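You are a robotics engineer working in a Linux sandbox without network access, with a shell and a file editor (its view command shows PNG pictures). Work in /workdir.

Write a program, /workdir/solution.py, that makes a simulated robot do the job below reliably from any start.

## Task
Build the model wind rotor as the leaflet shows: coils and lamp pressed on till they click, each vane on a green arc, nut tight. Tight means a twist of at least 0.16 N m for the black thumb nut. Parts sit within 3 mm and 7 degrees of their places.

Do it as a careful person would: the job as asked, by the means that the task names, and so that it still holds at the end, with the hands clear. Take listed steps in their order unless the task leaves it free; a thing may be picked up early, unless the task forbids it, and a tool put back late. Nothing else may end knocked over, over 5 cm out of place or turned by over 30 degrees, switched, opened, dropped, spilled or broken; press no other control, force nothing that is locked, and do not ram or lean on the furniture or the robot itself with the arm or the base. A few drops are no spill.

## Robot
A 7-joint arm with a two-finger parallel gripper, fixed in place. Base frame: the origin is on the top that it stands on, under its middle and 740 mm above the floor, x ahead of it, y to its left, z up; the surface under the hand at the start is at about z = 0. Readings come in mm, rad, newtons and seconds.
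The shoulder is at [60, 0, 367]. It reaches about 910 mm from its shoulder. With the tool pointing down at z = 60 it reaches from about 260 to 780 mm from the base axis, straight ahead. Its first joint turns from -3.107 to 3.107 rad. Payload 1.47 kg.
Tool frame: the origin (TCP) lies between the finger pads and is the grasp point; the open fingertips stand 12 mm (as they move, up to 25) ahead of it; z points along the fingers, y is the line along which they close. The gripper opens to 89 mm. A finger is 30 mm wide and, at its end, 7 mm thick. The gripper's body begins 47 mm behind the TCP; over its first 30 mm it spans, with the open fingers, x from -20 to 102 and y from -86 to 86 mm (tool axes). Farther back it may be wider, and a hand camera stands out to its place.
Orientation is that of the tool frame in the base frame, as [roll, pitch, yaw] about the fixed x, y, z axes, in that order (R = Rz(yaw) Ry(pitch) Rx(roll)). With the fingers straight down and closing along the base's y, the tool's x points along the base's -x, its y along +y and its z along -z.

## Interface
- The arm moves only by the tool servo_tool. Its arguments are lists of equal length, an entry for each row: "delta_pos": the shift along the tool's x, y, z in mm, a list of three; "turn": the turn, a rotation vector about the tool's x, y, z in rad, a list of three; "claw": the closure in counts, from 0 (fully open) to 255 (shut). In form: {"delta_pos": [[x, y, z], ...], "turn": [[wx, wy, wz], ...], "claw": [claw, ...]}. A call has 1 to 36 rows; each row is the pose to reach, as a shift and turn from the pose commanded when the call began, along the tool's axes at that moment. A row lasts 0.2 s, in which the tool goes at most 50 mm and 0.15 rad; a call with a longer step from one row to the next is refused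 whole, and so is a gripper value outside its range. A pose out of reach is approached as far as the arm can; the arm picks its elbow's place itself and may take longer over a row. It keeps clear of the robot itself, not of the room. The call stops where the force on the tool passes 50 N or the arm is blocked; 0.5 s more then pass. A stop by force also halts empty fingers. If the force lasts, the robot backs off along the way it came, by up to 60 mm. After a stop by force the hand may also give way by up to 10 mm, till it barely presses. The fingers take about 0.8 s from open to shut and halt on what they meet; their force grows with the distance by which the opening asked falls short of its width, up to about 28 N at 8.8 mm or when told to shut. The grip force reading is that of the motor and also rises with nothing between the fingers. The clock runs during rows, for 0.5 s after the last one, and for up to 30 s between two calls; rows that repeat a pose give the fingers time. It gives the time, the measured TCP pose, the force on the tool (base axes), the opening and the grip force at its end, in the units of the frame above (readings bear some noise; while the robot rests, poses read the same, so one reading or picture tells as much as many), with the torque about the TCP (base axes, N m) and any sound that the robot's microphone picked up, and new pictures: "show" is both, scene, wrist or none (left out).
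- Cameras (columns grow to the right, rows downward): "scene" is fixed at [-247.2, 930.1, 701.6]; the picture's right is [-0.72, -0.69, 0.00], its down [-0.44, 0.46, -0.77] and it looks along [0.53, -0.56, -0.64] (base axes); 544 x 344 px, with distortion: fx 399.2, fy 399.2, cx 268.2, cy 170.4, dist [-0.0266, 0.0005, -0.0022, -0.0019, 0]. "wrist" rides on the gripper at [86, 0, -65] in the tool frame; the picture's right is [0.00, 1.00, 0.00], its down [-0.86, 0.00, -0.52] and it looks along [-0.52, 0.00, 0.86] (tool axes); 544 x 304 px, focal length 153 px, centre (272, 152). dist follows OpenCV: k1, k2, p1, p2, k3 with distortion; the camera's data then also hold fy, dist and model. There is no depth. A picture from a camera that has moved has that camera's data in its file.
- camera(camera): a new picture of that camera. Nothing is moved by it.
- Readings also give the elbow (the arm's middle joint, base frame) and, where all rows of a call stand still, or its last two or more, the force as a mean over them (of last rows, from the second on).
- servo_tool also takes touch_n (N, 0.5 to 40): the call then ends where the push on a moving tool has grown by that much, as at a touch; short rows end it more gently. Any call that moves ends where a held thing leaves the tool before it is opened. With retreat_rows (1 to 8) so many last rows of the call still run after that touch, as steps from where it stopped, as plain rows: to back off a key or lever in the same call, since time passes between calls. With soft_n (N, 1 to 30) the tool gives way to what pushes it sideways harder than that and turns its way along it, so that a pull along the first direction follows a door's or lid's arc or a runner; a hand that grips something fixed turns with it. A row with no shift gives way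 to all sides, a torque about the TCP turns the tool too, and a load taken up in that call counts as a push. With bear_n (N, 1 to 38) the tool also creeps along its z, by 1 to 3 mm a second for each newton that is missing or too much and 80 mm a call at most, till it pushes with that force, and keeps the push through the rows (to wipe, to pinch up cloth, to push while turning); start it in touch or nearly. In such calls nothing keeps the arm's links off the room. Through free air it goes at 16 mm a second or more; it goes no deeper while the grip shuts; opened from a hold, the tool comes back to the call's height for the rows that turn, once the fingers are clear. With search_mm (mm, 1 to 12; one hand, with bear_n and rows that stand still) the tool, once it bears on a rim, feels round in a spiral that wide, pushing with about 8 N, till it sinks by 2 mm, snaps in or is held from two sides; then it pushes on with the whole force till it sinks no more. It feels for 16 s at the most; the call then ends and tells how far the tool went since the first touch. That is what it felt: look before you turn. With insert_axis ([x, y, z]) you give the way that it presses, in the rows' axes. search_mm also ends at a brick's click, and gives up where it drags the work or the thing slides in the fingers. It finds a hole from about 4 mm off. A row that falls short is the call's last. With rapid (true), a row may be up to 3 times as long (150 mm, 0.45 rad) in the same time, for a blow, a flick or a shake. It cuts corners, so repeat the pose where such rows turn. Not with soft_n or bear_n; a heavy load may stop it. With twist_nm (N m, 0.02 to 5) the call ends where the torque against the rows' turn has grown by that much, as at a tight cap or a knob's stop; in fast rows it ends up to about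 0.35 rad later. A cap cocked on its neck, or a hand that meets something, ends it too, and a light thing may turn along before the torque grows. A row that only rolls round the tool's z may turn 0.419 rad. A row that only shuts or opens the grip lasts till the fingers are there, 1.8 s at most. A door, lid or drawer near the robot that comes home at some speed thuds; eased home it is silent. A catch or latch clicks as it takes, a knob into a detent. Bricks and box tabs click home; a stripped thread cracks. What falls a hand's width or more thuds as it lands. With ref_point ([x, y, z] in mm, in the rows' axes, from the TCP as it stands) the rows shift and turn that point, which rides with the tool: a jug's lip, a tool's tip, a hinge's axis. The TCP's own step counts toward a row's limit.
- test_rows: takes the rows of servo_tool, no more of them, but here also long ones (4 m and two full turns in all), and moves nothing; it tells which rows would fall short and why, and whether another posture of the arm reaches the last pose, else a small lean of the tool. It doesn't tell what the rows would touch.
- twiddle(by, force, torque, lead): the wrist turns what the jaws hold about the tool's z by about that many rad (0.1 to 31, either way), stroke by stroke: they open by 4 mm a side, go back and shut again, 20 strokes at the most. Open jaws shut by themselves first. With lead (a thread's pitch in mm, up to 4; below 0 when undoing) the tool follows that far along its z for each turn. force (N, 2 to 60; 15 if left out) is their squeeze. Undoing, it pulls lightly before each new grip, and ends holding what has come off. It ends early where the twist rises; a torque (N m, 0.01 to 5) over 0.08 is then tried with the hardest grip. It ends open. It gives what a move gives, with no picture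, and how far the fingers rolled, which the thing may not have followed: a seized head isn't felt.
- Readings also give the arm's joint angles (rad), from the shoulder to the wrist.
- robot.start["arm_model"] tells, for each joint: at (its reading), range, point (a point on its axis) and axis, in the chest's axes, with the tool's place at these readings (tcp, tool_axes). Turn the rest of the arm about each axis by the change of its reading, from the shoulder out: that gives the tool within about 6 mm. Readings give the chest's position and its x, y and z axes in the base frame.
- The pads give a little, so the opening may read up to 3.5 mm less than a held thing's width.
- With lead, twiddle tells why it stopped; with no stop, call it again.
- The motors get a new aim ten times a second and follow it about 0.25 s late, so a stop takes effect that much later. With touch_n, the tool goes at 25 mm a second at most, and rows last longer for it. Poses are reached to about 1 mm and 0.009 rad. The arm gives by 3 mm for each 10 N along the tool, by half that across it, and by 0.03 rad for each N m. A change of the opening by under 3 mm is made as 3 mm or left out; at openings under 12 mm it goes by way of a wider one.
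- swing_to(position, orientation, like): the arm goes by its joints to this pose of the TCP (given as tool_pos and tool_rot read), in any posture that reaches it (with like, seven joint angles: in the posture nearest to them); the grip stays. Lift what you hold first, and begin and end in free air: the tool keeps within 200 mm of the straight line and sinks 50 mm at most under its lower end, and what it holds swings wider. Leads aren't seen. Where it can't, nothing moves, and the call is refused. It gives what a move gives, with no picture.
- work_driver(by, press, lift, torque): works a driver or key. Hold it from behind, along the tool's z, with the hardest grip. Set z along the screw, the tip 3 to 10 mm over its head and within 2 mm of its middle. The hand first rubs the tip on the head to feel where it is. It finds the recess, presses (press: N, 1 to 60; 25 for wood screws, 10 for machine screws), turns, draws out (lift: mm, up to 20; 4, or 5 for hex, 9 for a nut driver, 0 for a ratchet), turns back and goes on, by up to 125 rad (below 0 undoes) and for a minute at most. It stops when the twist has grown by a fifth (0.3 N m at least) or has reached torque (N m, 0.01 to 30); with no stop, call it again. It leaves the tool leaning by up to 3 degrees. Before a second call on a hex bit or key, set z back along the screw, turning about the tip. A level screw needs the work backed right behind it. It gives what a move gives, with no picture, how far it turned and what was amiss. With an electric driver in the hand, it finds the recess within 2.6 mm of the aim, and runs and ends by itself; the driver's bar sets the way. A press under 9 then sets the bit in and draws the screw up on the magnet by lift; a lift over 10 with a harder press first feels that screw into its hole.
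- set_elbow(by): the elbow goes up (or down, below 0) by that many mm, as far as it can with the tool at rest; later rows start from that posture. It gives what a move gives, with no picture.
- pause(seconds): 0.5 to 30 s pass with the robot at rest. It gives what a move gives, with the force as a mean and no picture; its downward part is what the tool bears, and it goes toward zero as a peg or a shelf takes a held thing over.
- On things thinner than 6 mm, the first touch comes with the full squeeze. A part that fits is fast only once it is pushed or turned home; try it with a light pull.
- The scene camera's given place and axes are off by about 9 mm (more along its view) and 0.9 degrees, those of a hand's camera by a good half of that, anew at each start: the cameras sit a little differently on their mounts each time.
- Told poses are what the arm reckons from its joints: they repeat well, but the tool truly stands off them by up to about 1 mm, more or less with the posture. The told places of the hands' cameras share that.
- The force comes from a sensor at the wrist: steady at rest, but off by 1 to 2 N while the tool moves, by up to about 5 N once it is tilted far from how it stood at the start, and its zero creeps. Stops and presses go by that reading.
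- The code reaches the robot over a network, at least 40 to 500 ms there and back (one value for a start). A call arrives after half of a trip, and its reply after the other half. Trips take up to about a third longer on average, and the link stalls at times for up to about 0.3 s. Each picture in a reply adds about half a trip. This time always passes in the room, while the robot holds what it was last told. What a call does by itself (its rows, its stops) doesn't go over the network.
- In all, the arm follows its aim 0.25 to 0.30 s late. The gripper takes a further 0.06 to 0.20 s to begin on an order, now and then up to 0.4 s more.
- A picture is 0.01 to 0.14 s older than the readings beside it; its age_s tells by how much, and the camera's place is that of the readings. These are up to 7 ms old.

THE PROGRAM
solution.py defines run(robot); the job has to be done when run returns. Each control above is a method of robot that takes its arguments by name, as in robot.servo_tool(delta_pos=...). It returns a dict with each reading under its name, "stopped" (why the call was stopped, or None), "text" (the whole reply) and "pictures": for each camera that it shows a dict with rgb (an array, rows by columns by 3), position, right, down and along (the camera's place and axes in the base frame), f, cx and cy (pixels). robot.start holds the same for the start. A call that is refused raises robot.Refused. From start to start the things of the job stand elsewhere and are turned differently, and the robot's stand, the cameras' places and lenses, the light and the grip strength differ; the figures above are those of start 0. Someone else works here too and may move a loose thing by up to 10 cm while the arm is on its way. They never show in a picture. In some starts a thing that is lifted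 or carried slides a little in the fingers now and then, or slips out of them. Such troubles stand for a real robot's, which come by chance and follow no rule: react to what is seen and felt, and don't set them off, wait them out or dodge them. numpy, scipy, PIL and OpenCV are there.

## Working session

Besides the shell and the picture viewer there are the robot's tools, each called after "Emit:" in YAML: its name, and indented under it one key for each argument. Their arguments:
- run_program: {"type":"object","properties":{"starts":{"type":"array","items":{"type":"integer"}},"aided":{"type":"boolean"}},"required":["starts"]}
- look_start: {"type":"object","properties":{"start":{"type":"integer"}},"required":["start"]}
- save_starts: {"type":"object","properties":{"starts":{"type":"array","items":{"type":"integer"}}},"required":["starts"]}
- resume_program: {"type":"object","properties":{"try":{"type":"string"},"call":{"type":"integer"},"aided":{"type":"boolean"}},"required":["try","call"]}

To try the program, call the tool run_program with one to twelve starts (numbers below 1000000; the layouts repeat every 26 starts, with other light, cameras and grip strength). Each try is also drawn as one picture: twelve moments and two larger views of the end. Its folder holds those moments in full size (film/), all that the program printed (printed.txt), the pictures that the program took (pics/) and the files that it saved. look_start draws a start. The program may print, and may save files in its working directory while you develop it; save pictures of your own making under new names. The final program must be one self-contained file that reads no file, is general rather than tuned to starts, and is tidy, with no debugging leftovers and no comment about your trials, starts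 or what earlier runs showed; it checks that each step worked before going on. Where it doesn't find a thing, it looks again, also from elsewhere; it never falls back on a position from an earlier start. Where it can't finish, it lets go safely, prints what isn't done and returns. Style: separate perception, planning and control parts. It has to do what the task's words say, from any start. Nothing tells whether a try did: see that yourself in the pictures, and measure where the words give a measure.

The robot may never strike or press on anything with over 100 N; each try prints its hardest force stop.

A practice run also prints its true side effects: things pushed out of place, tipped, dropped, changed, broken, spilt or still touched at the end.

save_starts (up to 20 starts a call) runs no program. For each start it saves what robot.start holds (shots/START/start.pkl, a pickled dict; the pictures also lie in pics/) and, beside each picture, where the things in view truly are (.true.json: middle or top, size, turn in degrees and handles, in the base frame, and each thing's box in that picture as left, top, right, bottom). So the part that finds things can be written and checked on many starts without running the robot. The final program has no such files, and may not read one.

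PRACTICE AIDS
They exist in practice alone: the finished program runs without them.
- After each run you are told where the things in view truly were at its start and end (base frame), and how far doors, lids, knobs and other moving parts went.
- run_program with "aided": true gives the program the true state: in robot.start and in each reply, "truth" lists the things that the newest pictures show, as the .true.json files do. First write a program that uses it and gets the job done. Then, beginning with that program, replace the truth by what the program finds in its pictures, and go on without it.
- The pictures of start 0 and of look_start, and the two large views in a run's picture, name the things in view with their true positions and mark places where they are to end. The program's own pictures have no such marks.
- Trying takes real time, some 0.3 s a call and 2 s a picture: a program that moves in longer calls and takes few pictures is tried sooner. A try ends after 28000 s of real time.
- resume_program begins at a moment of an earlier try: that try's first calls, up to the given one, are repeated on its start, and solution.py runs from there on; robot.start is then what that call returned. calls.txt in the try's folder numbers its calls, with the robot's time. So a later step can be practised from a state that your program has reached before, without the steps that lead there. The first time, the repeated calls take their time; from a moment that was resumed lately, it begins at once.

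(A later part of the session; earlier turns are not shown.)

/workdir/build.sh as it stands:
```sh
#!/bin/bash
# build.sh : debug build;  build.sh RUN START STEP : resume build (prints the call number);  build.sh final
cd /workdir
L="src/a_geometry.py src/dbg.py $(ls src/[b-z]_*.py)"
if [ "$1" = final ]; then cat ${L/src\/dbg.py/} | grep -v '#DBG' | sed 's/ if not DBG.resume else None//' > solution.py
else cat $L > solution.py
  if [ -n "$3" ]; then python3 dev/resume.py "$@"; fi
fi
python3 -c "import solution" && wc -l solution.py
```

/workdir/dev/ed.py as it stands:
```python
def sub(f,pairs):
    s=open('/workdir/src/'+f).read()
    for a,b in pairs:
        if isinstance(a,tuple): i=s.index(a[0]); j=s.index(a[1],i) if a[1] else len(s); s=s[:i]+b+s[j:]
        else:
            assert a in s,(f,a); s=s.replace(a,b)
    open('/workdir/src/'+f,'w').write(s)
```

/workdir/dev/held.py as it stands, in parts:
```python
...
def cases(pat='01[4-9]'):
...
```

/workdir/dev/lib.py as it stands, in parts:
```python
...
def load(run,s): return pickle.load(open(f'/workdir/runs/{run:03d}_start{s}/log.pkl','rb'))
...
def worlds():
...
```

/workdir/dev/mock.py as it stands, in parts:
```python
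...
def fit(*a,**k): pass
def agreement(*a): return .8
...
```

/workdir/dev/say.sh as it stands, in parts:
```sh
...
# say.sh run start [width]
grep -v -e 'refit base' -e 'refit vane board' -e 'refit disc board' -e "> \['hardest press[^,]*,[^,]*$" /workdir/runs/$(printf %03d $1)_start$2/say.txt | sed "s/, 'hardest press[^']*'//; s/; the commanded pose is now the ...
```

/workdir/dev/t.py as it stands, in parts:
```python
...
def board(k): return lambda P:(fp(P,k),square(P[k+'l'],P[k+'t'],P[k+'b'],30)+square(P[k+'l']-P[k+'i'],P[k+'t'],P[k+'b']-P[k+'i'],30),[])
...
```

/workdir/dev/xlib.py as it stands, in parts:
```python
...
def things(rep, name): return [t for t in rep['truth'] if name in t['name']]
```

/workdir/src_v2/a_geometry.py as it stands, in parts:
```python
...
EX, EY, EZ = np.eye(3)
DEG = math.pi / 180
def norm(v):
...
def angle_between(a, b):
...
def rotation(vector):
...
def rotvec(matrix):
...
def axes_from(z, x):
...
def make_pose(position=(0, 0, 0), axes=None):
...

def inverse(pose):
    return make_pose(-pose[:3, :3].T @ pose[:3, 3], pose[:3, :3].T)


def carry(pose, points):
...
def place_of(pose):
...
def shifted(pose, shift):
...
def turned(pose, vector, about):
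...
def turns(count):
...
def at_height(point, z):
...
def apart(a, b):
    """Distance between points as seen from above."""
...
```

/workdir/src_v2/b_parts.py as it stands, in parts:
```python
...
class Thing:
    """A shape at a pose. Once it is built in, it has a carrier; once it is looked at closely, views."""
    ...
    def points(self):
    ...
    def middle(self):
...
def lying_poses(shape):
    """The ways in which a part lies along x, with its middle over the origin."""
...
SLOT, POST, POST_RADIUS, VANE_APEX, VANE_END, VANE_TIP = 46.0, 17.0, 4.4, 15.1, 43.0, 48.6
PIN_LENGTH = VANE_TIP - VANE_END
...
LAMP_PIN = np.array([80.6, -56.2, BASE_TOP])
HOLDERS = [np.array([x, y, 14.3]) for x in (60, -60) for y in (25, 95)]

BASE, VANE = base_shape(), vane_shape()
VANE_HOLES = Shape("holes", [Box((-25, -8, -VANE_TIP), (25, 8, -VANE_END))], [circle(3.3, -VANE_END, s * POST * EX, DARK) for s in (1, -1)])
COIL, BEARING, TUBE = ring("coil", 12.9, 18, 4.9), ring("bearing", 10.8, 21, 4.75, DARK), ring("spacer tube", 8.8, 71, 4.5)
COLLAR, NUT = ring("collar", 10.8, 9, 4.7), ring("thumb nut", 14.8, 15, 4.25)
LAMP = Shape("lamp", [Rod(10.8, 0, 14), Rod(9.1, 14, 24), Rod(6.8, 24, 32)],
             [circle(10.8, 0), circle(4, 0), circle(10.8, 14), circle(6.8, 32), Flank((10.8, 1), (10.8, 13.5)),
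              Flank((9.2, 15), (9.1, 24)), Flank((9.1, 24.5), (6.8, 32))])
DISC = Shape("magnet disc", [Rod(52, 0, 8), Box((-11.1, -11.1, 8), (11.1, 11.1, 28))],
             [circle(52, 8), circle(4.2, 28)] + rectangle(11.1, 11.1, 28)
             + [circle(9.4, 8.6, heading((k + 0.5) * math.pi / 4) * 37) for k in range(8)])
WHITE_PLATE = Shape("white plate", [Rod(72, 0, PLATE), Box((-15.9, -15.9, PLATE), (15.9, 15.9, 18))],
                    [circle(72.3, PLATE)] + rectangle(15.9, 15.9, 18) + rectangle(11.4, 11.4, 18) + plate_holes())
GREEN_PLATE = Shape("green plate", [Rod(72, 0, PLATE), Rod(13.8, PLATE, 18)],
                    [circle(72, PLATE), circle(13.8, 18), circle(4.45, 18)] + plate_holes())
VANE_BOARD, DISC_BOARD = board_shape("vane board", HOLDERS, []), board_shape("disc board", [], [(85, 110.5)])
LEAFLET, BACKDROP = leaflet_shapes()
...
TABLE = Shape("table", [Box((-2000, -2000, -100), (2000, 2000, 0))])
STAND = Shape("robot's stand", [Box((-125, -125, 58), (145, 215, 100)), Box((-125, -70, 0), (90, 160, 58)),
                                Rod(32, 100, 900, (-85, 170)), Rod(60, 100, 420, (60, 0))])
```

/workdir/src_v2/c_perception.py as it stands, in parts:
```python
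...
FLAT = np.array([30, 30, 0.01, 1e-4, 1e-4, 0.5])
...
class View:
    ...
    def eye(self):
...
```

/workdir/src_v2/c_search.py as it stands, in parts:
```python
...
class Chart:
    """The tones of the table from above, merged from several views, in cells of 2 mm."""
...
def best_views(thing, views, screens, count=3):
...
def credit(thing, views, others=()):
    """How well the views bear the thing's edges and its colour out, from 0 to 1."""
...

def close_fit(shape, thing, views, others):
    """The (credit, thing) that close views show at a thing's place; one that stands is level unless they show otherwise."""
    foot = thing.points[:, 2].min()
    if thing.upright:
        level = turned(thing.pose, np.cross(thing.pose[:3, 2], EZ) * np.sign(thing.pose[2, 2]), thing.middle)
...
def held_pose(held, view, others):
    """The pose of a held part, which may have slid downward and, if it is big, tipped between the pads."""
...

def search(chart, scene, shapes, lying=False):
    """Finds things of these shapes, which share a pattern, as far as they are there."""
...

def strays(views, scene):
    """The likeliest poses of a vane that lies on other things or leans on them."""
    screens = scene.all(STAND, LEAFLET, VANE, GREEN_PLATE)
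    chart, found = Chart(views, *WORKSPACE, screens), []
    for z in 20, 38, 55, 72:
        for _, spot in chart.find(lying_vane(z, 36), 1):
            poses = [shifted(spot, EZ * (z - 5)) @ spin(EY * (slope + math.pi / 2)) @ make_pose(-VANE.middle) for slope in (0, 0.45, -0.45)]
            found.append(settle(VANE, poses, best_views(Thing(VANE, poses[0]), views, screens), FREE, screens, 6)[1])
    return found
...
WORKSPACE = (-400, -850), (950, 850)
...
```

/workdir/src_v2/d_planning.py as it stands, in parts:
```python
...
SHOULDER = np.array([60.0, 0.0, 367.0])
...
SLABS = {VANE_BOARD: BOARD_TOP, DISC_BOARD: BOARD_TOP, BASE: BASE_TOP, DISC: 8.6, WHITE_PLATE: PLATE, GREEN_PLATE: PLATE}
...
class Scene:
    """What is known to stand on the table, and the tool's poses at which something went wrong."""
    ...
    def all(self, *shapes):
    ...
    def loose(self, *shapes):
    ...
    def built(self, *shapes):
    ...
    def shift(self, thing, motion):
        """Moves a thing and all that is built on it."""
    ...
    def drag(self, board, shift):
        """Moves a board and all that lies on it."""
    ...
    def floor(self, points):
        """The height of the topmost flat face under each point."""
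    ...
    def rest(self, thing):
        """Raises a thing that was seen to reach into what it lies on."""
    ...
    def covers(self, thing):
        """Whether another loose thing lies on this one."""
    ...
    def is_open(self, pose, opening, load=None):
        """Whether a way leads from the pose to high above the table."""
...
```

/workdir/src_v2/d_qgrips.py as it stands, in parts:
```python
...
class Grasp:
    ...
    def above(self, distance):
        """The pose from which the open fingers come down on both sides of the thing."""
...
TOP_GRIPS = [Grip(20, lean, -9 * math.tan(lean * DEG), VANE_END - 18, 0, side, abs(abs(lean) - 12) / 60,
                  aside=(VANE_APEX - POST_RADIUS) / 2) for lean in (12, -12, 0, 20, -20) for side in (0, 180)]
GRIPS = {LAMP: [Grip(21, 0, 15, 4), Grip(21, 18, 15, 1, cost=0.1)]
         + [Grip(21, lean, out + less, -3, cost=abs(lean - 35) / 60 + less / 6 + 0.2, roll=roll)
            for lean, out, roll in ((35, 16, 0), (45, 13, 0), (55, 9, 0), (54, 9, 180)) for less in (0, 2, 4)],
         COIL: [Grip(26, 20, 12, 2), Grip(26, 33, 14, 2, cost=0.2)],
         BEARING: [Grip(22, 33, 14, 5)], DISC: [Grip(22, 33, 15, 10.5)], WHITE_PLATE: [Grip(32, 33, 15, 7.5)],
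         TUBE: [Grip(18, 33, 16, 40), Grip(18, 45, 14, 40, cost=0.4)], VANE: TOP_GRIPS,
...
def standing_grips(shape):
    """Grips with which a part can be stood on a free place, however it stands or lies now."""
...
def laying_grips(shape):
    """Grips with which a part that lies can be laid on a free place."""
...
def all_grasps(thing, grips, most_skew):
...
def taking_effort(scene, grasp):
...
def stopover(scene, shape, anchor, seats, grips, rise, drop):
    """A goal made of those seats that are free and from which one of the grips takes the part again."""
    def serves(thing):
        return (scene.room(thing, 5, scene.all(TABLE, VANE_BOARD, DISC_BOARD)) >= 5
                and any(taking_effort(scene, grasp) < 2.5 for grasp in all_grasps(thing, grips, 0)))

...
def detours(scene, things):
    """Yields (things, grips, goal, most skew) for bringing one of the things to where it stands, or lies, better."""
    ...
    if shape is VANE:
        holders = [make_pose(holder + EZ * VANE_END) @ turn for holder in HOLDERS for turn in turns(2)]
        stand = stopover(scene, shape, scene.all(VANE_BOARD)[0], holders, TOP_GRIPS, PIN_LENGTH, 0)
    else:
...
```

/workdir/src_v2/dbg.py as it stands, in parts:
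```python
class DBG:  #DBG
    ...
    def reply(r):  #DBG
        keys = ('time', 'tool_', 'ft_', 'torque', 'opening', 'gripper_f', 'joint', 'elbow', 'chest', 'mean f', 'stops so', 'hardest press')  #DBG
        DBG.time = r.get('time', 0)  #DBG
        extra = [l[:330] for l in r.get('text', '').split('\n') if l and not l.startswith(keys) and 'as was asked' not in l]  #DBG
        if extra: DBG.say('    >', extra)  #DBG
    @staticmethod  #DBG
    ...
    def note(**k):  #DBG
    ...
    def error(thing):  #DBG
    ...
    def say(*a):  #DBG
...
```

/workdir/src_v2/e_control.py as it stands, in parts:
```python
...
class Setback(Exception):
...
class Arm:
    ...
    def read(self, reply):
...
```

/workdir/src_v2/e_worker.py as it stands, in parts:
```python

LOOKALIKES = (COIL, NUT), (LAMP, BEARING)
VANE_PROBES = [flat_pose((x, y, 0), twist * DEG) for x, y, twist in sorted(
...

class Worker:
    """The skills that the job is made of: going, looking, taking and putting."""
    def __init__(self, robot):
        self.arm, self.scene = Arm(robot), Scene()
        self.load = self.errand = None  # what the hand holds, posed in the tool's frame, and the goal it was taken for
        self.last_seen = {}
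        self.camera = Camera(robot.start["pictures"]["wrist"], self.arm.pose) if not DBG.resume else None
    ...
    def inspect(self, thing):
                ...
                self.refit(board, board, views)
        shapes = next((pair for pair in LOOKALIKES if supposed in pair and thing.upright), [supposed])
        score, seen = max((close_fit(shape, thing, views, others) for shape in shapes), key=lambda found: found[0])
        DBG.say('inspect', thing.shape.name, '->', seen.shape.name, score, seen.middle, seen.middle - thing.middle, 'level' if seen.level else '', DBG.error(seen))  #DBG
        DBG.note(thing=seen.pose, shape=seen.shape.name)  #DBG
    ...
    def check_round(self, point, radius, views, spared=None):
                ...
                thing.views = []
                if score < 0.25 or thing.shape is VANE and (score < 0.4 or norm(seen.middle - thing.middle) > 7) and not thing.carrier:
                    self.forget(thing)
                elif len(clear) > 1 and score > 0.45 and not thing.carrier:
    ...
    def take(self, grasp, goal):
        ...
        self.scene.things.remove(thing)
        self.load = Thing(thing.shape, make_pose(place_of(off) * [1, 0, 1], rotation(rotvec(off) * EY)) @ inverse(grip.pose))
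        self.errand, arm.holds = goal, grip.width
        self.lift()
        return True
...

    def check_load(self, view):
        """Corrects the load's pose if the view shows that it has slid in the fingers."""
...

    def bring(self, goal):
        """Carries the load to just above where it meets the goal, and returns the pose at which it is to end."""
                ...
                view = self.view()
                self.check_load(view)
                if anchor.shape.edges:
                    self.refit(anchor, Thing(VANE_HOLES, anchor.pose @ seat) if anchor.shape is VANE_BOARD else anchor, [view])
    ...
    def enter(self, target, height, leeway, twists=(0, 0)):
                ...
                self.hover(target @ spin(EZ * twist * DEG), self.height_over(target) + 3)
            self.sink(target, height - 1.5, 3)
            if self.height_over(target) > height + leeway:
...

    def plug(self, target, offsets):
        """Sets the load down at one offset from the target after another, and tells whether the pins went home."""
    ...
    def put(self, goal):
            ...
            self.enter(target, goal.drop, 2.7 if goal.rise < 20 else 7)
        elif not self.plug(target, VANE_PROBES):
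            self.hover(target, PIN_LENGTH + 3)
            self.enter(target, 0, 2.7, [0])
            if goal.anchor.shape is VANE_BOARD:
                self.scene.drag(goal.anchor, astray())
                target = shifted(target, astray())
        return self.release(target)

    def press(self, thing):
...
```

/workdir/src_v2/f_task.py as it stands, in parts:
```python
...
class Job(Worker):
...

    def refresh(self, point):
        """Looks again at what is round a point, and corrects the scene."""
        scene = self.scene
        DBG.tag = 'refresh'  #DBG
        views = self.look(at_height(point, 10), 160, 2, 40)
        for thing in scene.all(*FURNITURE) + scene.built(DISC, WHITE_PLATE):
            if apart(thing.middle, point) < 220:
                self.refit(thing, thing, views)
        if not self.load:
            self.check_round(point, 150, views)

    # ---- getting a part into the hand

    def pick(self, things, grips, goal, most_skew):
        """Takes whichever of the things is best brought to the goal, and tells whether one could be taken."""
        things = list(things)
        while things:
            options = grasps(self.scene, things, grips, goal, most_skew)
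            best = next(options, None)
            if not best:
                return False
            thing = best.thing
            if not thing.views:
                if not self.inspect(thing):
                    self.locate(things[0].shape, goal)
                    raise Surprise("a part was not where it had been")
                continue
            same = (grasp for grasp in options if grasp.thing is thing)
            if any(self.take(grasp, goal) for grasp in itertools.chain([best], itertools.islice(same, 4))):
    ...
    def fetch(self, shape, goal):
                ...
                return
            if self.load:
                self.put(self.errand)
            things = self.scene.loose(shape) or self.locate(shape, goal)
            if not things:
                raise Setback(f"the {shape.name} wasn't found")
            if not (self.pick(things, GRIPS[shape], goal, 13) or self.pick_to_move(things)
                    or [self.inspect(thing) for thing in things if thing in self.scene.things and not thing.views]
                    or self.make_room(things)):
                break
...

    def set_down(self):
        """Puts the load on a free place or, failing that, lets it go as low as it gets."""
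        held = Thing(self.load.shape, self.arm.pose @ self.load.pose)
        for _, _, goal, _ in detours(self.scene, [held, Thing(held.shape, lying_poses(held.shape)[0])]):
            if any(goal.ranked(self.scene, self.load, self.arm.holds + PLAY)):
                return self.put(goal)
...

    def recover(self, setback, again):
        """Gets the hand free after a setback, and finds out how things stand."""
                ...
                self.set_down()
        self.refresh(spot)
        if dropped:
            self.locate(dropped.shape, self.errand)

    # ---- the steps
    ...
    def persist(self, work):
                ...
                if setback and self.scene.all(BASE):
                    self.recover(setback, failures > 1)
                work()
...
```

View /workdir/v/a.png

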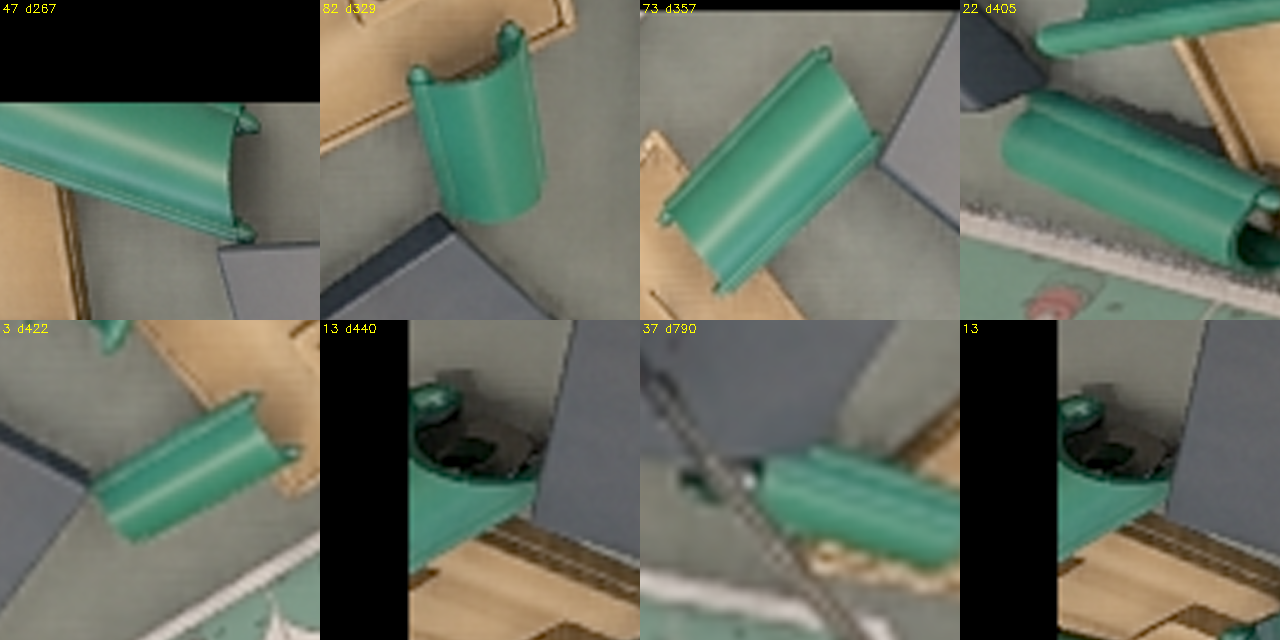

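```bash
cd /workdir && export OMP_NUM_THREADS=1; cat dev/mock.py; (T=100 timeout 560 python3 dev/mock.py 0 3 5 > /tmp/m1.txt 2>&1 &  T=100 timeout 560 python3 dev/mock.py 8 13 16 > /tmp/m2.txt 2>&1; wait); cut -c1-400 /tmp/m1.txt /tmp/m2.txt
```

```text
import os
# flow/planning test with a kinematic stand-in for the robot and perception stubbed out
exec(open('/workdir/dev/lib.py').read())
NM={v.name:v for v in list(globals().values()) if isinstance(v,Shape)}
class Mock:
    class Refused(Exception): pass
    def __init__(s):
        st=pickle.load(open('/workdir/shots/0/start.pkl','rb')); s.start=st; s.T=make_pose(st['tool_pos'],Rotation.from_euler('xyz',st['tool_rot']).as_matrix()); s.o=89; s.t=0; s.n=0
        s.pic=st['pictures']['wrist']; s.mount=inverse(s.T)@told_pose(s.pic); s.w=0
    def rep(s,text=''):
        s.n+=1; q=posture(s.T)
        return {'time':round(s.t,1),'tool_pos':place_of(s.T),'tool_rot':Rotation.from_matrix(s.T[:3,:3]).as_euler('xyz'),'ft_force':[0,0,0],'torque':[0,0,0],'opening':s.o,'joint angles':np.zeros(7) if q is None else q,'text':text,'stopped':None}
    def servo_tool(s,delta_pos,turn,claw,**k):
        if sys._getframe(5).f_code.co_name=='start_nut' and k.get('touch_n')==3 and delta_pos[-1][2]<-3: return s.rep()
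        s.T=s.T@make_pose(delta_pos[-1],rotation(turn[-1])); s.t+=.2*len(claw)+.8
        f=sys._getframe(); 
        while f and f.f_code.co_name not in('take','press'): f=f.f_back
        if claw[-1]<255: s.w=0
        elif f and f.f_code.co_name=='take': s.w=f.f_locals['grip'].width
        s.o=max(s.w,90*(1-claw[-1]/255)); return s.rep('heard: snap' if f and f.f_code.co_name=='press' else '')
    def test_rows(s,**k): return {}
    def twiddle(s,**k): s.T=shifted(s.T,-EZ*6); return dict(s.rep(),stopped='torque asked')
    def pause(s,**k): return s.rep()
    def swing_to(s,position,orientation,like): s.T=make_pose(position,Rotation.from_euler('xyz',orientation).as_matrix()); s.t+=2; return s.rep()
    def camera(s,camera):
        P=s.T@s.mount; return {'pictures':{'wrist':dict(s.pic,position=P[:3,3],right=P[:3,0],down=P[:3,1],along=P[:3,2])}}
def fit(*a,**k): pass
def agreement(*a): return .8
def credit(*a): return .8
def calibrate(*a): return True
def face_base(*a): pass
def held_pose(h,*a): return h.pose
def take_white(*a): pass
def settle(shape,poses,*a,**k): return .8,Thing(shape,poses[0])
def close_fit(shape,thing,*a): return (.8 if thing.shape is shape else .6),Thing(shape,thing.pose)
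def candidates(*a): return []
def find_leaflet(v,sc): return [t for t in WORLD if t.shape is LEAFLET][0]
def take_stock(v,sc,w,*a): sc.things+=[Thing(t.shape,t.pose) for t in WORLD if t.shape in w and not sc.all(t.shape)]
def one(s):
    global WORLD
    import signal; signal.signal(signal.SIGALRM,lambda *a:(_ for _ in ()).throw(TimeoutError())); signal.alarm(int(os.environ.get("T",150)))
    WORLD=W[s]; DBG.lines.clear(); DBG.log.clear(); m=Mock(); t=time.time(); DBG.save=lambda:0
    import io,contextlib; o=io.StringIO()
    with contextlib.redirect_stdout(o):
        try: run(m)
        except TimeoutError: print('TIMEOUT')
    pickle.dump(DBG.points,open(f'/tmp/mock{s}.pkl','wb')); DBG.points={}
    signal.alarm(0); open(f'/tmp/mock{s}.txt','w').write('\n'.join(DBG.lines))
    print(s,'cpu %.0f sim %.0f calls %d pics %d noroute %d'%(time.time()-t,m.t,m.n,len(DBG.log),sum('no route' in l for l in DBG.lines)),' | '.join(o.getvalue().split('\n'))[:300],flush=True)
W=worlds()
if __name__=='__main__':
    from multiprocessing import Pool
    with Pool(2) as p: p.map(one,[int(a) for a in sys.argv[1:]] or sorted(W),1)
0 cpu 100 sim 734 calls 418 pics 93 noroute 4 TIMEOUT | 
3 cpu 100 sim 749 calls 435 pics 96 noroute 0 TIMEOUT | 
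5 cpu 100 sim 589 calls 334 pics 74 noroute 0 TIMEOUT | 
8 cpu 100 sim 645 calls 370 pics 90 noroute 0 TIMEOUT | 
13 cpu 100 sim 743 calls 426 pics 94 noroute 0 TIMEOUT | 
16 cpu 100 sim 633 calls 361 pics 74 noroute 0 TIMEOUT | 
```

```bash
cd /workdir && export OMP_NUM_THREADS=1; cat > /tmp/e1.py <<'E'
exec(open('dev/ed.py').read())
sub('a_geometry.py',[("""def inverse(pose):
    return make_pose(-pose[:3, :3].T @ pose[:3, 3], pose[:3, :3].T)
""","""def inverse(pose):
    return np.linalg.inv(pose)
""")])
sub('c_search.py',[(("def held_pose(","def search("),'''def held_pose(load, views, others, may_tip):
    """The pose of a load in the tool's frame; it may have slid downward and tipped between the pads."""
    def score(pose, view):
        seen = Thing(load.shape, view.tool @ pose)
        frame = axes_from(seen.middle - view.eye, view.tool[:3, 1])
        fit([seen], [view], [0.5, 0.3, 3, 0.002, 0.002, 0.002], (2, 1.5, 1.5), others, frame=frame)
        return agreement(seen, view, others)

    def trial(slide, tip):
        pose = turned(shifted(load.pose, -tool[2, :3] * slide), EY * tip * DEG, EZ * 18)
        return np.mean([score(pose, view) for view in views]) - 0.07 * (bool(slide) + bool(tip)) - 0.004 * (slide + abs(tip)), pose

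    tool = views[0].tool
    trials = [trial(slide, tip) for slide in range(0, 13, 2) for tip in ((0, 4, -4, 8, -8) if may_tip else [0])]
    best, pose = max(trials, key=lambda found: found[0])
    seen = Thing(load.shape, tool @ (pose if best > 0.3 else load.pose))
    if load.shape in SLABS:
        fit([seen], views[:1], [2, 2, 2, 0.03, 0.03, 0.03], (3, 2, 1.5), others)
    DBG.note(load=inverse(tool) @ seen.pose, shape=load.shape.name)  #DBG
    off = inverse(tool @ load.pose) @ seen.pose; DBG.say('load', [int(100 * t) for t in (trials[0][0], best, 0, 0)], carry(off, load.shape.middle) - load.shape.middle, rotvec(off) / DEG, DBG.error(Thing(load.shape, views[-1].tool @ inverse(tool) @ seen.pose)))  #DBG
    return inverse(tool) @ seen.pose


def rotor_turn(things, views, others):
    """The turn about the first thing's axis that lays all the things best on the views."""
    def motion(angle):
        return turned(np.eye(4), EZ * angle, things[0].middle)

    def score(angle):
        return sum(credit(Thing(thing.shape, motion(angle) @ thing.pose), views, others) for thing in things) - 0.02 * abs(angle)

    return motion(max(np.arange(-180, 180, 2) * DEG, key=score))


'''),
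(("def strays(","    for z in 20, 38"),'''def strays(views, scene):
    """The likeliest poses of a vane that stands in a holder, lies on other things or leans on them."""
    screens = scene.all(STAND, LEAFLET, VANE, GREEN_PLATE)
    chart = Chart(views, *WORKSPACE, screens)
    found = [Thing(VANE, board.pose @ seat) for board in scene.all(VANE_BOARD) for seat in HOLDER_SEATS]
    for vane in found:
        fit([vane], best_views(vane, views, screens), FLAT, (5, 3, 2), screens)
''')])
sub('b_parts.py',[("""for y in (25, 95)]
""","""for y in (25, 95)]
HOLDER_SEATS = [make_pose(holder + EZ * VANE_END) @ turn for holder in HOLDERS for turn in turns(2)]
""")])
sub('d_qgrips.py',[("""        holders = [make_pose(holder + EZ * VANE_END) @ turn for holder in HOLDERS for turn in turns(2)]
        stand = stopover(scene, shape, scene.all(VANE_BOARD)[0], holders,""","""        stand = stopover(scene, shape, scene.all(VANE_BOARD)[0], HOLDER_SEATS,"""),
("taking_effort(scene, grasp) < 2.5 for","taking_effort(scene, grasp) < 2.5 + len(scene.mishaps) for")])
sub('e_worker.py',[
("""        self.load = self.errand = None  # what the hand holds, posed in the tool's frame, and the goal it was taken for
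""","""        self.load = self.grip = self.errand = None  # what the hand holds (posed in the tool's frame), how, and for which goal
"""),
("""        shapes = next((pair for pair in LOOKALIKES if supposed in pair and thing.upright), [supposed])
        score, seen = max((close_fit(shape, thing, views, others) for shape in shapes), key=lambda found: found[0])
""","""        standing = thing.pose if thing.upright else make_pose(at_height(thing.middle, scene.floor(thing.middle)))
        guesses = [thing] + [Thing(LOOKALIKES[supposed], standing)] * 1 if supposed in LOOKALIKES else [thing]
        score, seen = max((close_fit(guess, views, others) for guess in guesses), key=lambda found: found[0])
""".replace("[thing] + [Thing(LOOKALIKES[supposed], standing)] * 1 if","[thing, Thing(LOOKALIKES[supposed], standing)] if")),
("LOOKALIKES = (COIL, NUT), (LAMP, BEARING)","LOOKALIKES = {COIL: NUT, NUT: COIL, LAMP: BEARING, BEARING: LAMP}"),
("""                if score < 0.25 or thing.shape is VANE and (score < 0.4 or norm(seen.middle - thing.middle) > 7) and not thing.carrier:
""","""                if score < 0.25 or thing.shape is VANE and not thing.upright and (score < 0.4 or norm(seen.middle - thing.middle) > 7):
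"""),
("        self.errand, arm.holds = goal, grip.width\n","        self.grip, self.errand, arm.holds = grip, goal, grip.width\n"),
(("    def check_load(","    def bring("),'''    def check_load(self, views, may_tip):
        """Corrects the load's pose if the views show that it has slid in the fingers."""
        others = self.scene.screens(Thing(self.load.shape, views[0].tool @ self.load.pose))
        self.load.pose = held_pose(self.load, views, others, may_tip and self.load.shape.size > 30)

'''),
("                self.check_load(view)\n","                self.check_load([view], self.grip not in TOP_GRIPS)  # a vane that hangs straight down doesn't tip\n"),
(("            self.sink(target, height - 1.5, 3)","    def plug("),'''            before = math.inf
            while self.height_over(target) < before - 6:
                before = self.height_over(target)
                self.sink(target, height - 1.5, 3)
                if self.height_over(target) > height + leeway:
                    self.arm.search(6, 4)
                    DBG.say('search', place_of(self.arm.pose @ self.load.pose) - place_of(target), self.arm.force)  #DBG
                if self.height_over(target) <= height + leeway:
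                    return
        raise Setback(f"the {self.load.shape.name} didn't go on")

'''),
(("        elif not self.plug(target, VANE_PROBES):","        return self.release(target)"),'''        elif not self.plug(target, VANE_PROBES):
            if goal.anchor.shape is not VANE_BOARD:
                raise Setback("the vane didn't go into the plate")
            self.hover(target, PIN_LENGTH + 3)
            self.enter(target, 0, 2.7, [0])
            self.scene.drag(goal.anchor, astray())
            target = shifted(target, astray())
''')])
sub('c_search.py',[('''def close_fit(shape, thing, views, others):
    """The (credit, thing) that close views show at a thing's place; one that stands is level unless they show otherwise."""
    foot = thing.points[:, 2].min()
''','''def close_fit(thing, views, others):
    """The (credit, thing) that close views show at a thing's place; one that stands is level unless they show otherwise."""
    shape, foot = thing.shape, thing.points[:, 2].min()
''')])
sub('f_task.py',[
(("    def refresh(","    # ---- getting a part"),'''    def refresh(self, point):
        """Looks again at what is round a point and in the hand, and corrects what is known of it."""
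        scene = self.scene
        DBG.tag = 'refresh'  #DBG
        views = self.look(at_height(point, 10), 160, 2, 40)
        for thing in scene.all(*FURNITURE) + (scene.built(WHITE_PLATE) or scene.built(DISC)):
            if apart(thing.middle, point) < 220:
                if thing.carrier:
                    scene.shift(thing, rotor_turn([thing] + scene.built(VANE), views, scene.built(TUBE, GREEN_PLATE)))
                self.refit(thing, thing, views)
        if self.load:
            self.load.pose = inverse(self.grip.pose)
            self.check_load(views, True)
        else:
            self.check_round(point, 150, views)

    def uncover(self, shape):
        """Takes up a vane under which a small part may lie hidden, and tells whether one could be taken."""
        def room_under(vane):
            return vane.middle[2] + 10 * vane.pose[2, 1] - self.scene.floor(vane.middle)

        for vane in sorted(self.scene.loose(VANE), key=room_under, reverse=True):
            if shape.size < 30 and not vane.upright and self.pick_to_move([vane]):
                self.last_seen[shape] = vane.middle
                return True
        return False

'''),
("""            if not things:
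                raise Setback(f"the {shape.name} wasn't found")
            if not (self.pick(""","""            if not things:
                if not self.uncover(shape):
                    raise Setback(f"the {shape.name} wasn't found")
            elif not (self.pick("""),
("""                    or [self.inspect(thing) for thing in things if thing in self.scene.things and not thing.views]
                    or self.make_room(things)):""","""                      or [self.inspect(thing) for thing in things if thing in self.scene.things and not thing.views]
                      or self.make_room(things)):"""),
("""        if self.load:
            self.check_load(self.view())
            if again:
                self.set_down()
        self.refresh(spot)
""","""        self.refresh(spot)
        if self.load and failures > 1:
            self.set_down(failures - 2)
"""),
("def recover(self, setback, again):","def recover(self, setback, failures):"),
("self.recover(setback, failures > 1)","self.recover(setback, failures)"),
('''    def set_down(self):
        """Puts the load on a free place or, failing that, lets it go as low as it gets."""
''','''    def set_down(self, failures=0):
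        """Stands the load on a free place; failing that, lays it there or lets it go as low as it gets."""
'''),
("""        for _, _, goal, _ in detours(self.scene, [held, Thing(held.shape, lying_poses(held.shape)[0])]):
""","""        ways = detours(self.scene, [held, Thing(held.shape, lying_poses(held.shape)[0])])
        for _, _, goal, _ in itertools.islice(ways, failures, None):
"""),
])
E
python3 /tmp/e1.py && ./build.sh && sed -i 's/^def close_fit(shape,thing,\*a).*/def close_fit(thing,*a): return (.8 if thing in sys._getframe(2).f_locals["scene"].things else .6),Thing(thing.shape,thing.pose)/' dev/mock.py
cat > /tmp/h4.py <<'E'
import sys; sys.argv=['x']; __name__='x'
exec(open('/workdir/dev/held.py').read())
for name,v,prior,old,truth,lying,(sc,yaw,tilt) in cases('020'):
    if prior.shape is VANE and not lying:
        out=[]
        for s in 0,5,9:
            ld=Thing(VANE,inverse(v.tool)@shifted(prior.pose,EZ*s)); out.append(Thing(VANE,v.tool@held_pose(ld,[v],sc.built(TUBE)+sc.all(BASE),False)).middle[2]-truth[2])
        print(name,np.round(out,1),end='; ')
E
timeout 500 python3 /tmp/h4.py; for s in 18 19 20; do dev/say.sh 20 $s 200 | awk '/refit white plate/{n=0} /sink -2/{n++} /review/{printf "%d ",n; n=0}'; echo; done;  for s in 18 19 20; do dev/say.sh 20 $s 200 | grep 'sink -2' | cut -d' ' -f2 | uniq -c | tr -s ' \n' ' '; echo; done
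```

```text
2227 solution.py
20:15:73 [ 0.8  5.8 -0.2]; 20:15:83 [1.5 2.5 2.5]; 20:15:95 [1.2 2.2 2.2]; 20:15:103 [0.9 1.9 1.9]; 20:15:113 [0.4 5.4 9.4]; 20:15:129 [0.3 1.3 7.3]; 20:15:169 [ 0.6  5.6 -0.4]; 20:15:179 [ 1.1  6.1 10.1]; 20:15:199 [1.2 0.2 0.2]; 20:15:207 [1.4 2.4 2.4]; 20:15:215 [1.9 2.9 2.9]; 20:18:75 [0.5 1.5 1.5]; 20:18:87 [1.1 0.1 0.1]; 20:18:95 [1.8 0.8 0.8]; 20:18:118 [ 0.4 -0.6 -0.6]; 20:19:93 [1.2 0.2 0.2]; 20:19:105 [0.3 1.3 1.3]; 20:19:115 [-1.1  1.9  1.9]; 20:19:125 [ 0.9 -0.1 -0.1]; 20:20:81 [0.5 1.5 1.5]; 20:20:91 [1.4 2.4 2.4]; 20:20:103 [1.3 0.3 0.3]; 20:20:111 [1.1 0.1 0.1]; 20:21:69 [0.5 1.5 1.5]; 20:21:79 [ 1.6  6.6 10.6]; 20:21:91 [1.3 2.3 2.3]; 20:21:107 [-1.4 -2.4 -2.4]; 20:21:123 [0.4 1.4 1.4]; 20:21:135 [-21.8 -16.8 -12.8]; 20:21:161 [0.9 1.9 1.9]; 20:21:184 [ 0.9 -0.1 -0.1]; 20:21:204 [ 1.  6. 10.]; 20:21:216 [ 2.6  7.6 11.6]; 0 0 0 0 0 0 0 0 0 0 
0 0 0 0 0 0 0 0 0 0 
0 0 0 0 0 0 0 0 0 0 
 1 #71 1 #75 1 #83 1 #87 1 #91 2 #95 16 #101 1 #114 1 #118 
 11 #89 1 #93 7 #101 1 #105 1 #111 1 #115 2 #121 1 #125 1 #131 
 1 #77 1 #81 1 #87 23 #91 1 #99 1 #103 1 #107 1 #111 
```

```bash
cd /workdir && export OMP_NUM_THREADS=1; cat > /tmp/e2.py <<'E'
exec(open('dev/ed.py').read())
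sub('e_worker.py',[
("class Worker:",'''class Load(Thing):
    """A part in the hand, posed in the tool's frame, with its grip and the goal it was taken for."""

    def __init__(self, shape, pose, grip, goal):
        super().__init__(shape, pose)
        self.as_taken, self.grip, self.goal = pose, grip, goal


class Worker:'''),
("""        self.load = self.grip = self.errand = None  # what the hand holds (posed in the tool's frame), how, and for which goal
        self.last_seen = {}
""","""        self.load, self.last_seen = None, {}
"""),
("""        self.load = Thing(thing.shape, make_pose(place_of(off) * [1, 0, 1], rotation(rotvec(off) * EY)) @ inverse(grip.pose))
        self.grip, self.errand, arm.holds = grip, goal, grip.width
""","""        held = make_pose(place_of(off) * [1, 0, 1], rotation(rotvec(off) * EY)) @ inverse(grip.pose)
        self.load, arm.holds = Load(thing.shape, held, grip, goal), grip.width
"""),("self.grip not in TOP","self.load.grip not in TOP")])
sub('f_task.py',[("self.load.pose = inverse(self.grip.pose)","self.load.pose = self.load.as_taken"),("self.locate(dropped.shape, self.errand)","self.locate(dropped.shape, dropped.goal)"),("self.errand","self.load.goal")])
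E
python3 /tmp/e2.py; ./build.sh
cat > dev/takes.py <<'E'
# takes.py [layouts] : which loose things have no grasp at all as they lie
exec(open('/workdir/dev/lib.py').read())
W=worlds()
def one(s):
    sc=Scene(); sc.things+=[t for t in W[s] if t.shape not in (TABLE,STAND)]; out=[]
    for t in sc.loose(*KIT):
        sc.rest(t)
    for t in sc.loose(*KIT):
        grips=GRIPS[t.shape]+standing_grips(t.shape)+([] if t.upright else laying_grips(t.shape))
        G=sorted(all_grasps(t,grips,39),key=lambda g:g.cost)
        g=next((g for g in G if taking_effort(sc,g)<math.inf and sc.is_open(g.above(45),g.opening)),None)
        if not g or g.cost>2: out.append((t.shape.name,t.middle.round(),'r%d'%apart(t.middle,SHOULDER),'axis/radial %d'%(angle_between(t.pose[:3,2],at_height(t.middle-SHOULDER,0))/DEG),'y.z %.1f'%t.pose[2,1],'cov' if sc.covers(t) else '',g and round(g.cost,1)))
    print(s,out,flush=True)
if __name__=='__main__':
    from multiprocessing import Pool
    with Pool(2) as p: p.map(one,[int(a) for a in sys.argv[1:]] or sorted(W),1)
E
timeout 570 python3 dev/takes.py | sed 's/array//g; s/np.float64//g'
```

```text
2234 solution.py
1 []
0 [('vane', ([326., 716.,  20.]), 'r763', 'axis/radial 92', 'y.z 1.0', '', (2.4)), ('vane', ([478., 728.,  15.]), 'r838', 'axis/radial 119', 'y.z 0.9', '', (3.7))]
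2 [('collar', ([269., 331.,  11.]), 'r390', 'axis/radial 89', 'y.z -0.0', '', None)]
3 []
6 []
7 []
8 [('vane', ([ 481., -434.,   28.]), 'r604', 'axis/radial 115', 'y.z 0.8', '', (4.9))]
11 []
12 []
13 []
14 []
15 []
16 []
5 [('vane', ([389., 343.,  21.]), 'r475', 'axis/radial 130', 'y.z 0.9', '', (3.5)), ('spacer tube', ([245., 348.,  16.]), 'r394', 'axis/radial 47', 'y.z 0.0', 'cov', None)]
17 []
18 []
19 []
21 []
20 []
```

```bash
cd /workdir && export OMP_NUM_THREADS=1; cat > /tmp/e3.py <<'E'
exec(open('dev/ed.py').read())
s=open('src/dbg.py').read()
if 'CAP' not in s: sub('dbg.py',[("        DBG.time = r.get('time', 0)  #DBG\n","        DBG.time = r.get('time', 0)  #DBG\n        if DBG.time > 3200 or DBG.points and DBG.time > DBG.points[list(DBG.points)[-1]]['time'] + 900: raise RuntimeError('CAP')  #DBG\n")])
E
python3 /tmp/e3.py; ./build.sh; T=400 timeout 500 python3 dev/mock.py 18 0 | cut -c1-300
```

```text
2235 solution.py
18 cpu 53 sim 898 calls 531 pics 118 noroute 0 The rotor is built. | 
0 cpu 96 sim 916 calls 517 pics 144 noroute 4 Giving up: the vane can't be taken | Not built in: vane, green plate, collar, thumb nut. | 
```

```bash
cd /workdir && export OMP_NUM_THREADS=1; grep -n -e '=====' -e SETB -e 'no route' -e ' pre ' /tmp/mock0.txt | tail -28 | cut -c1-200; timeout 300 python3 dev/why.py /tmp/mock0.pkl 17 vane
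```

```text
127:550.2 #68 pre 0.8  [ 1.2 0.9 0. 1.3 0.1 0.8 -0.5] cost 0.0 0.0
134:580.4 #71 ===== 11 vane
137:591.8 #74 pre 0.8  [ 1.2 1.2 0. 1. -0.8 1.1 -1.2] cost 2.5 1.58
143:623.6 #78 pre 0.8  [ 1.2 0.9 0. 1.3 0.1 0.8 -0.5] cost 0.0 0.0
150:654.4 #81 ===== 12 vane
153:666.6 #84 pre 0.8  [ 1.4 1.2 0. 0.9 -0.8 0.9 -1.3] cost 2.61 0.72
157:704.0 #88 pre 0.8  [ 1.7 0.8 0. 2.7 0.1 -1.1 0.1] cost 0.5 0.5
159:711.8 #88 no route [316.6 655.4 101.3] [([52], array([ 1.74, 0.85, 0. , 2.66, 0.13, -1.16, 0.07])), ([146, 191, 236, 281, 310], array([ 1.39, 1.08, 0. , 1.19, -0.99, 0.99, -1.13]))]
160:711.8 #88 no route [386.6 655.6 101.3] [([52], array([ 1.74, 0.85, 0. , 2.66, 0.13, -1.16, 0.07])), ([146, 191, 236, 281, 310], array([ 1.29, 1.15, 0. , 1.08, -0.99, 0.94, -1.23]))]
161:711.8 #88 no route [317. 535.4 101.3] [([52], array([ 1.74, 0.85, 0. , 2.66, 0.13, -1.16, 0.07])), ([146, 191, 236, 281, 310], array([ 1.33, 0.73, 0. , 1.81, -1.21, 0.82, -0.85]))]
162:711.8 #88 no route [387. 535.6 101.3] [([52], array([ 1.74, 0.85, 0. , 2.66, 0.13, -1.16, 0.07])), ([146, 191, 236, 281, 310], array([ 1.2 , 0.78, 0. , 1.73, -1.26, 0.76, -0.93]))]
163:711.8 #88 SETBACK there is no way to the vane's place
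168:744.2 #94 pre 0.8  [ 1.2 0.9 0. 1.3 0.1 0.8 -0.5] cost 0.0 0.0
175:774.4 #97 ===== 13 vane
178:784.4 #99 SETBACK the vane can't be taken
182:795.8 #103 SETBACK the vane can't be taken
186:807.2 #107 SETBACK the vane can't be taken
190:818.6 #111 SETBACK the vane can't be taken
194:830.0 #115 SETBACK the vane can't be taken
198:841.4 #119 SETBACK the vane can't be taken
202:852.8 #123 SETBACK the vane can't be taken
206:864.2 #127 SETBACK the vane can't be taken
210:875.6 #131 SETBACK the vane can't be taken
214:887.0 #135 SETBACK the vane can't be taken
218:898.4 #139 SETBACK the vane can't be taken
222:909.8 #143 SETBACK the vane can't be taken
223:909.8 #143 ===== 17 end
224:915.8 #143 ===== 17 end
[477.59 727.54  15.38] r 838.8682447562222 axis [-1.   -0.    0.02] y [0.02 0.31 0.95] covered False
0 None {}
1080 8 {'ik': 1080}
6930 44 {'ik': 6857, 'shut': 9, 'h-table': 43, 'h-vane b': 18, 'noplace': 3}
```

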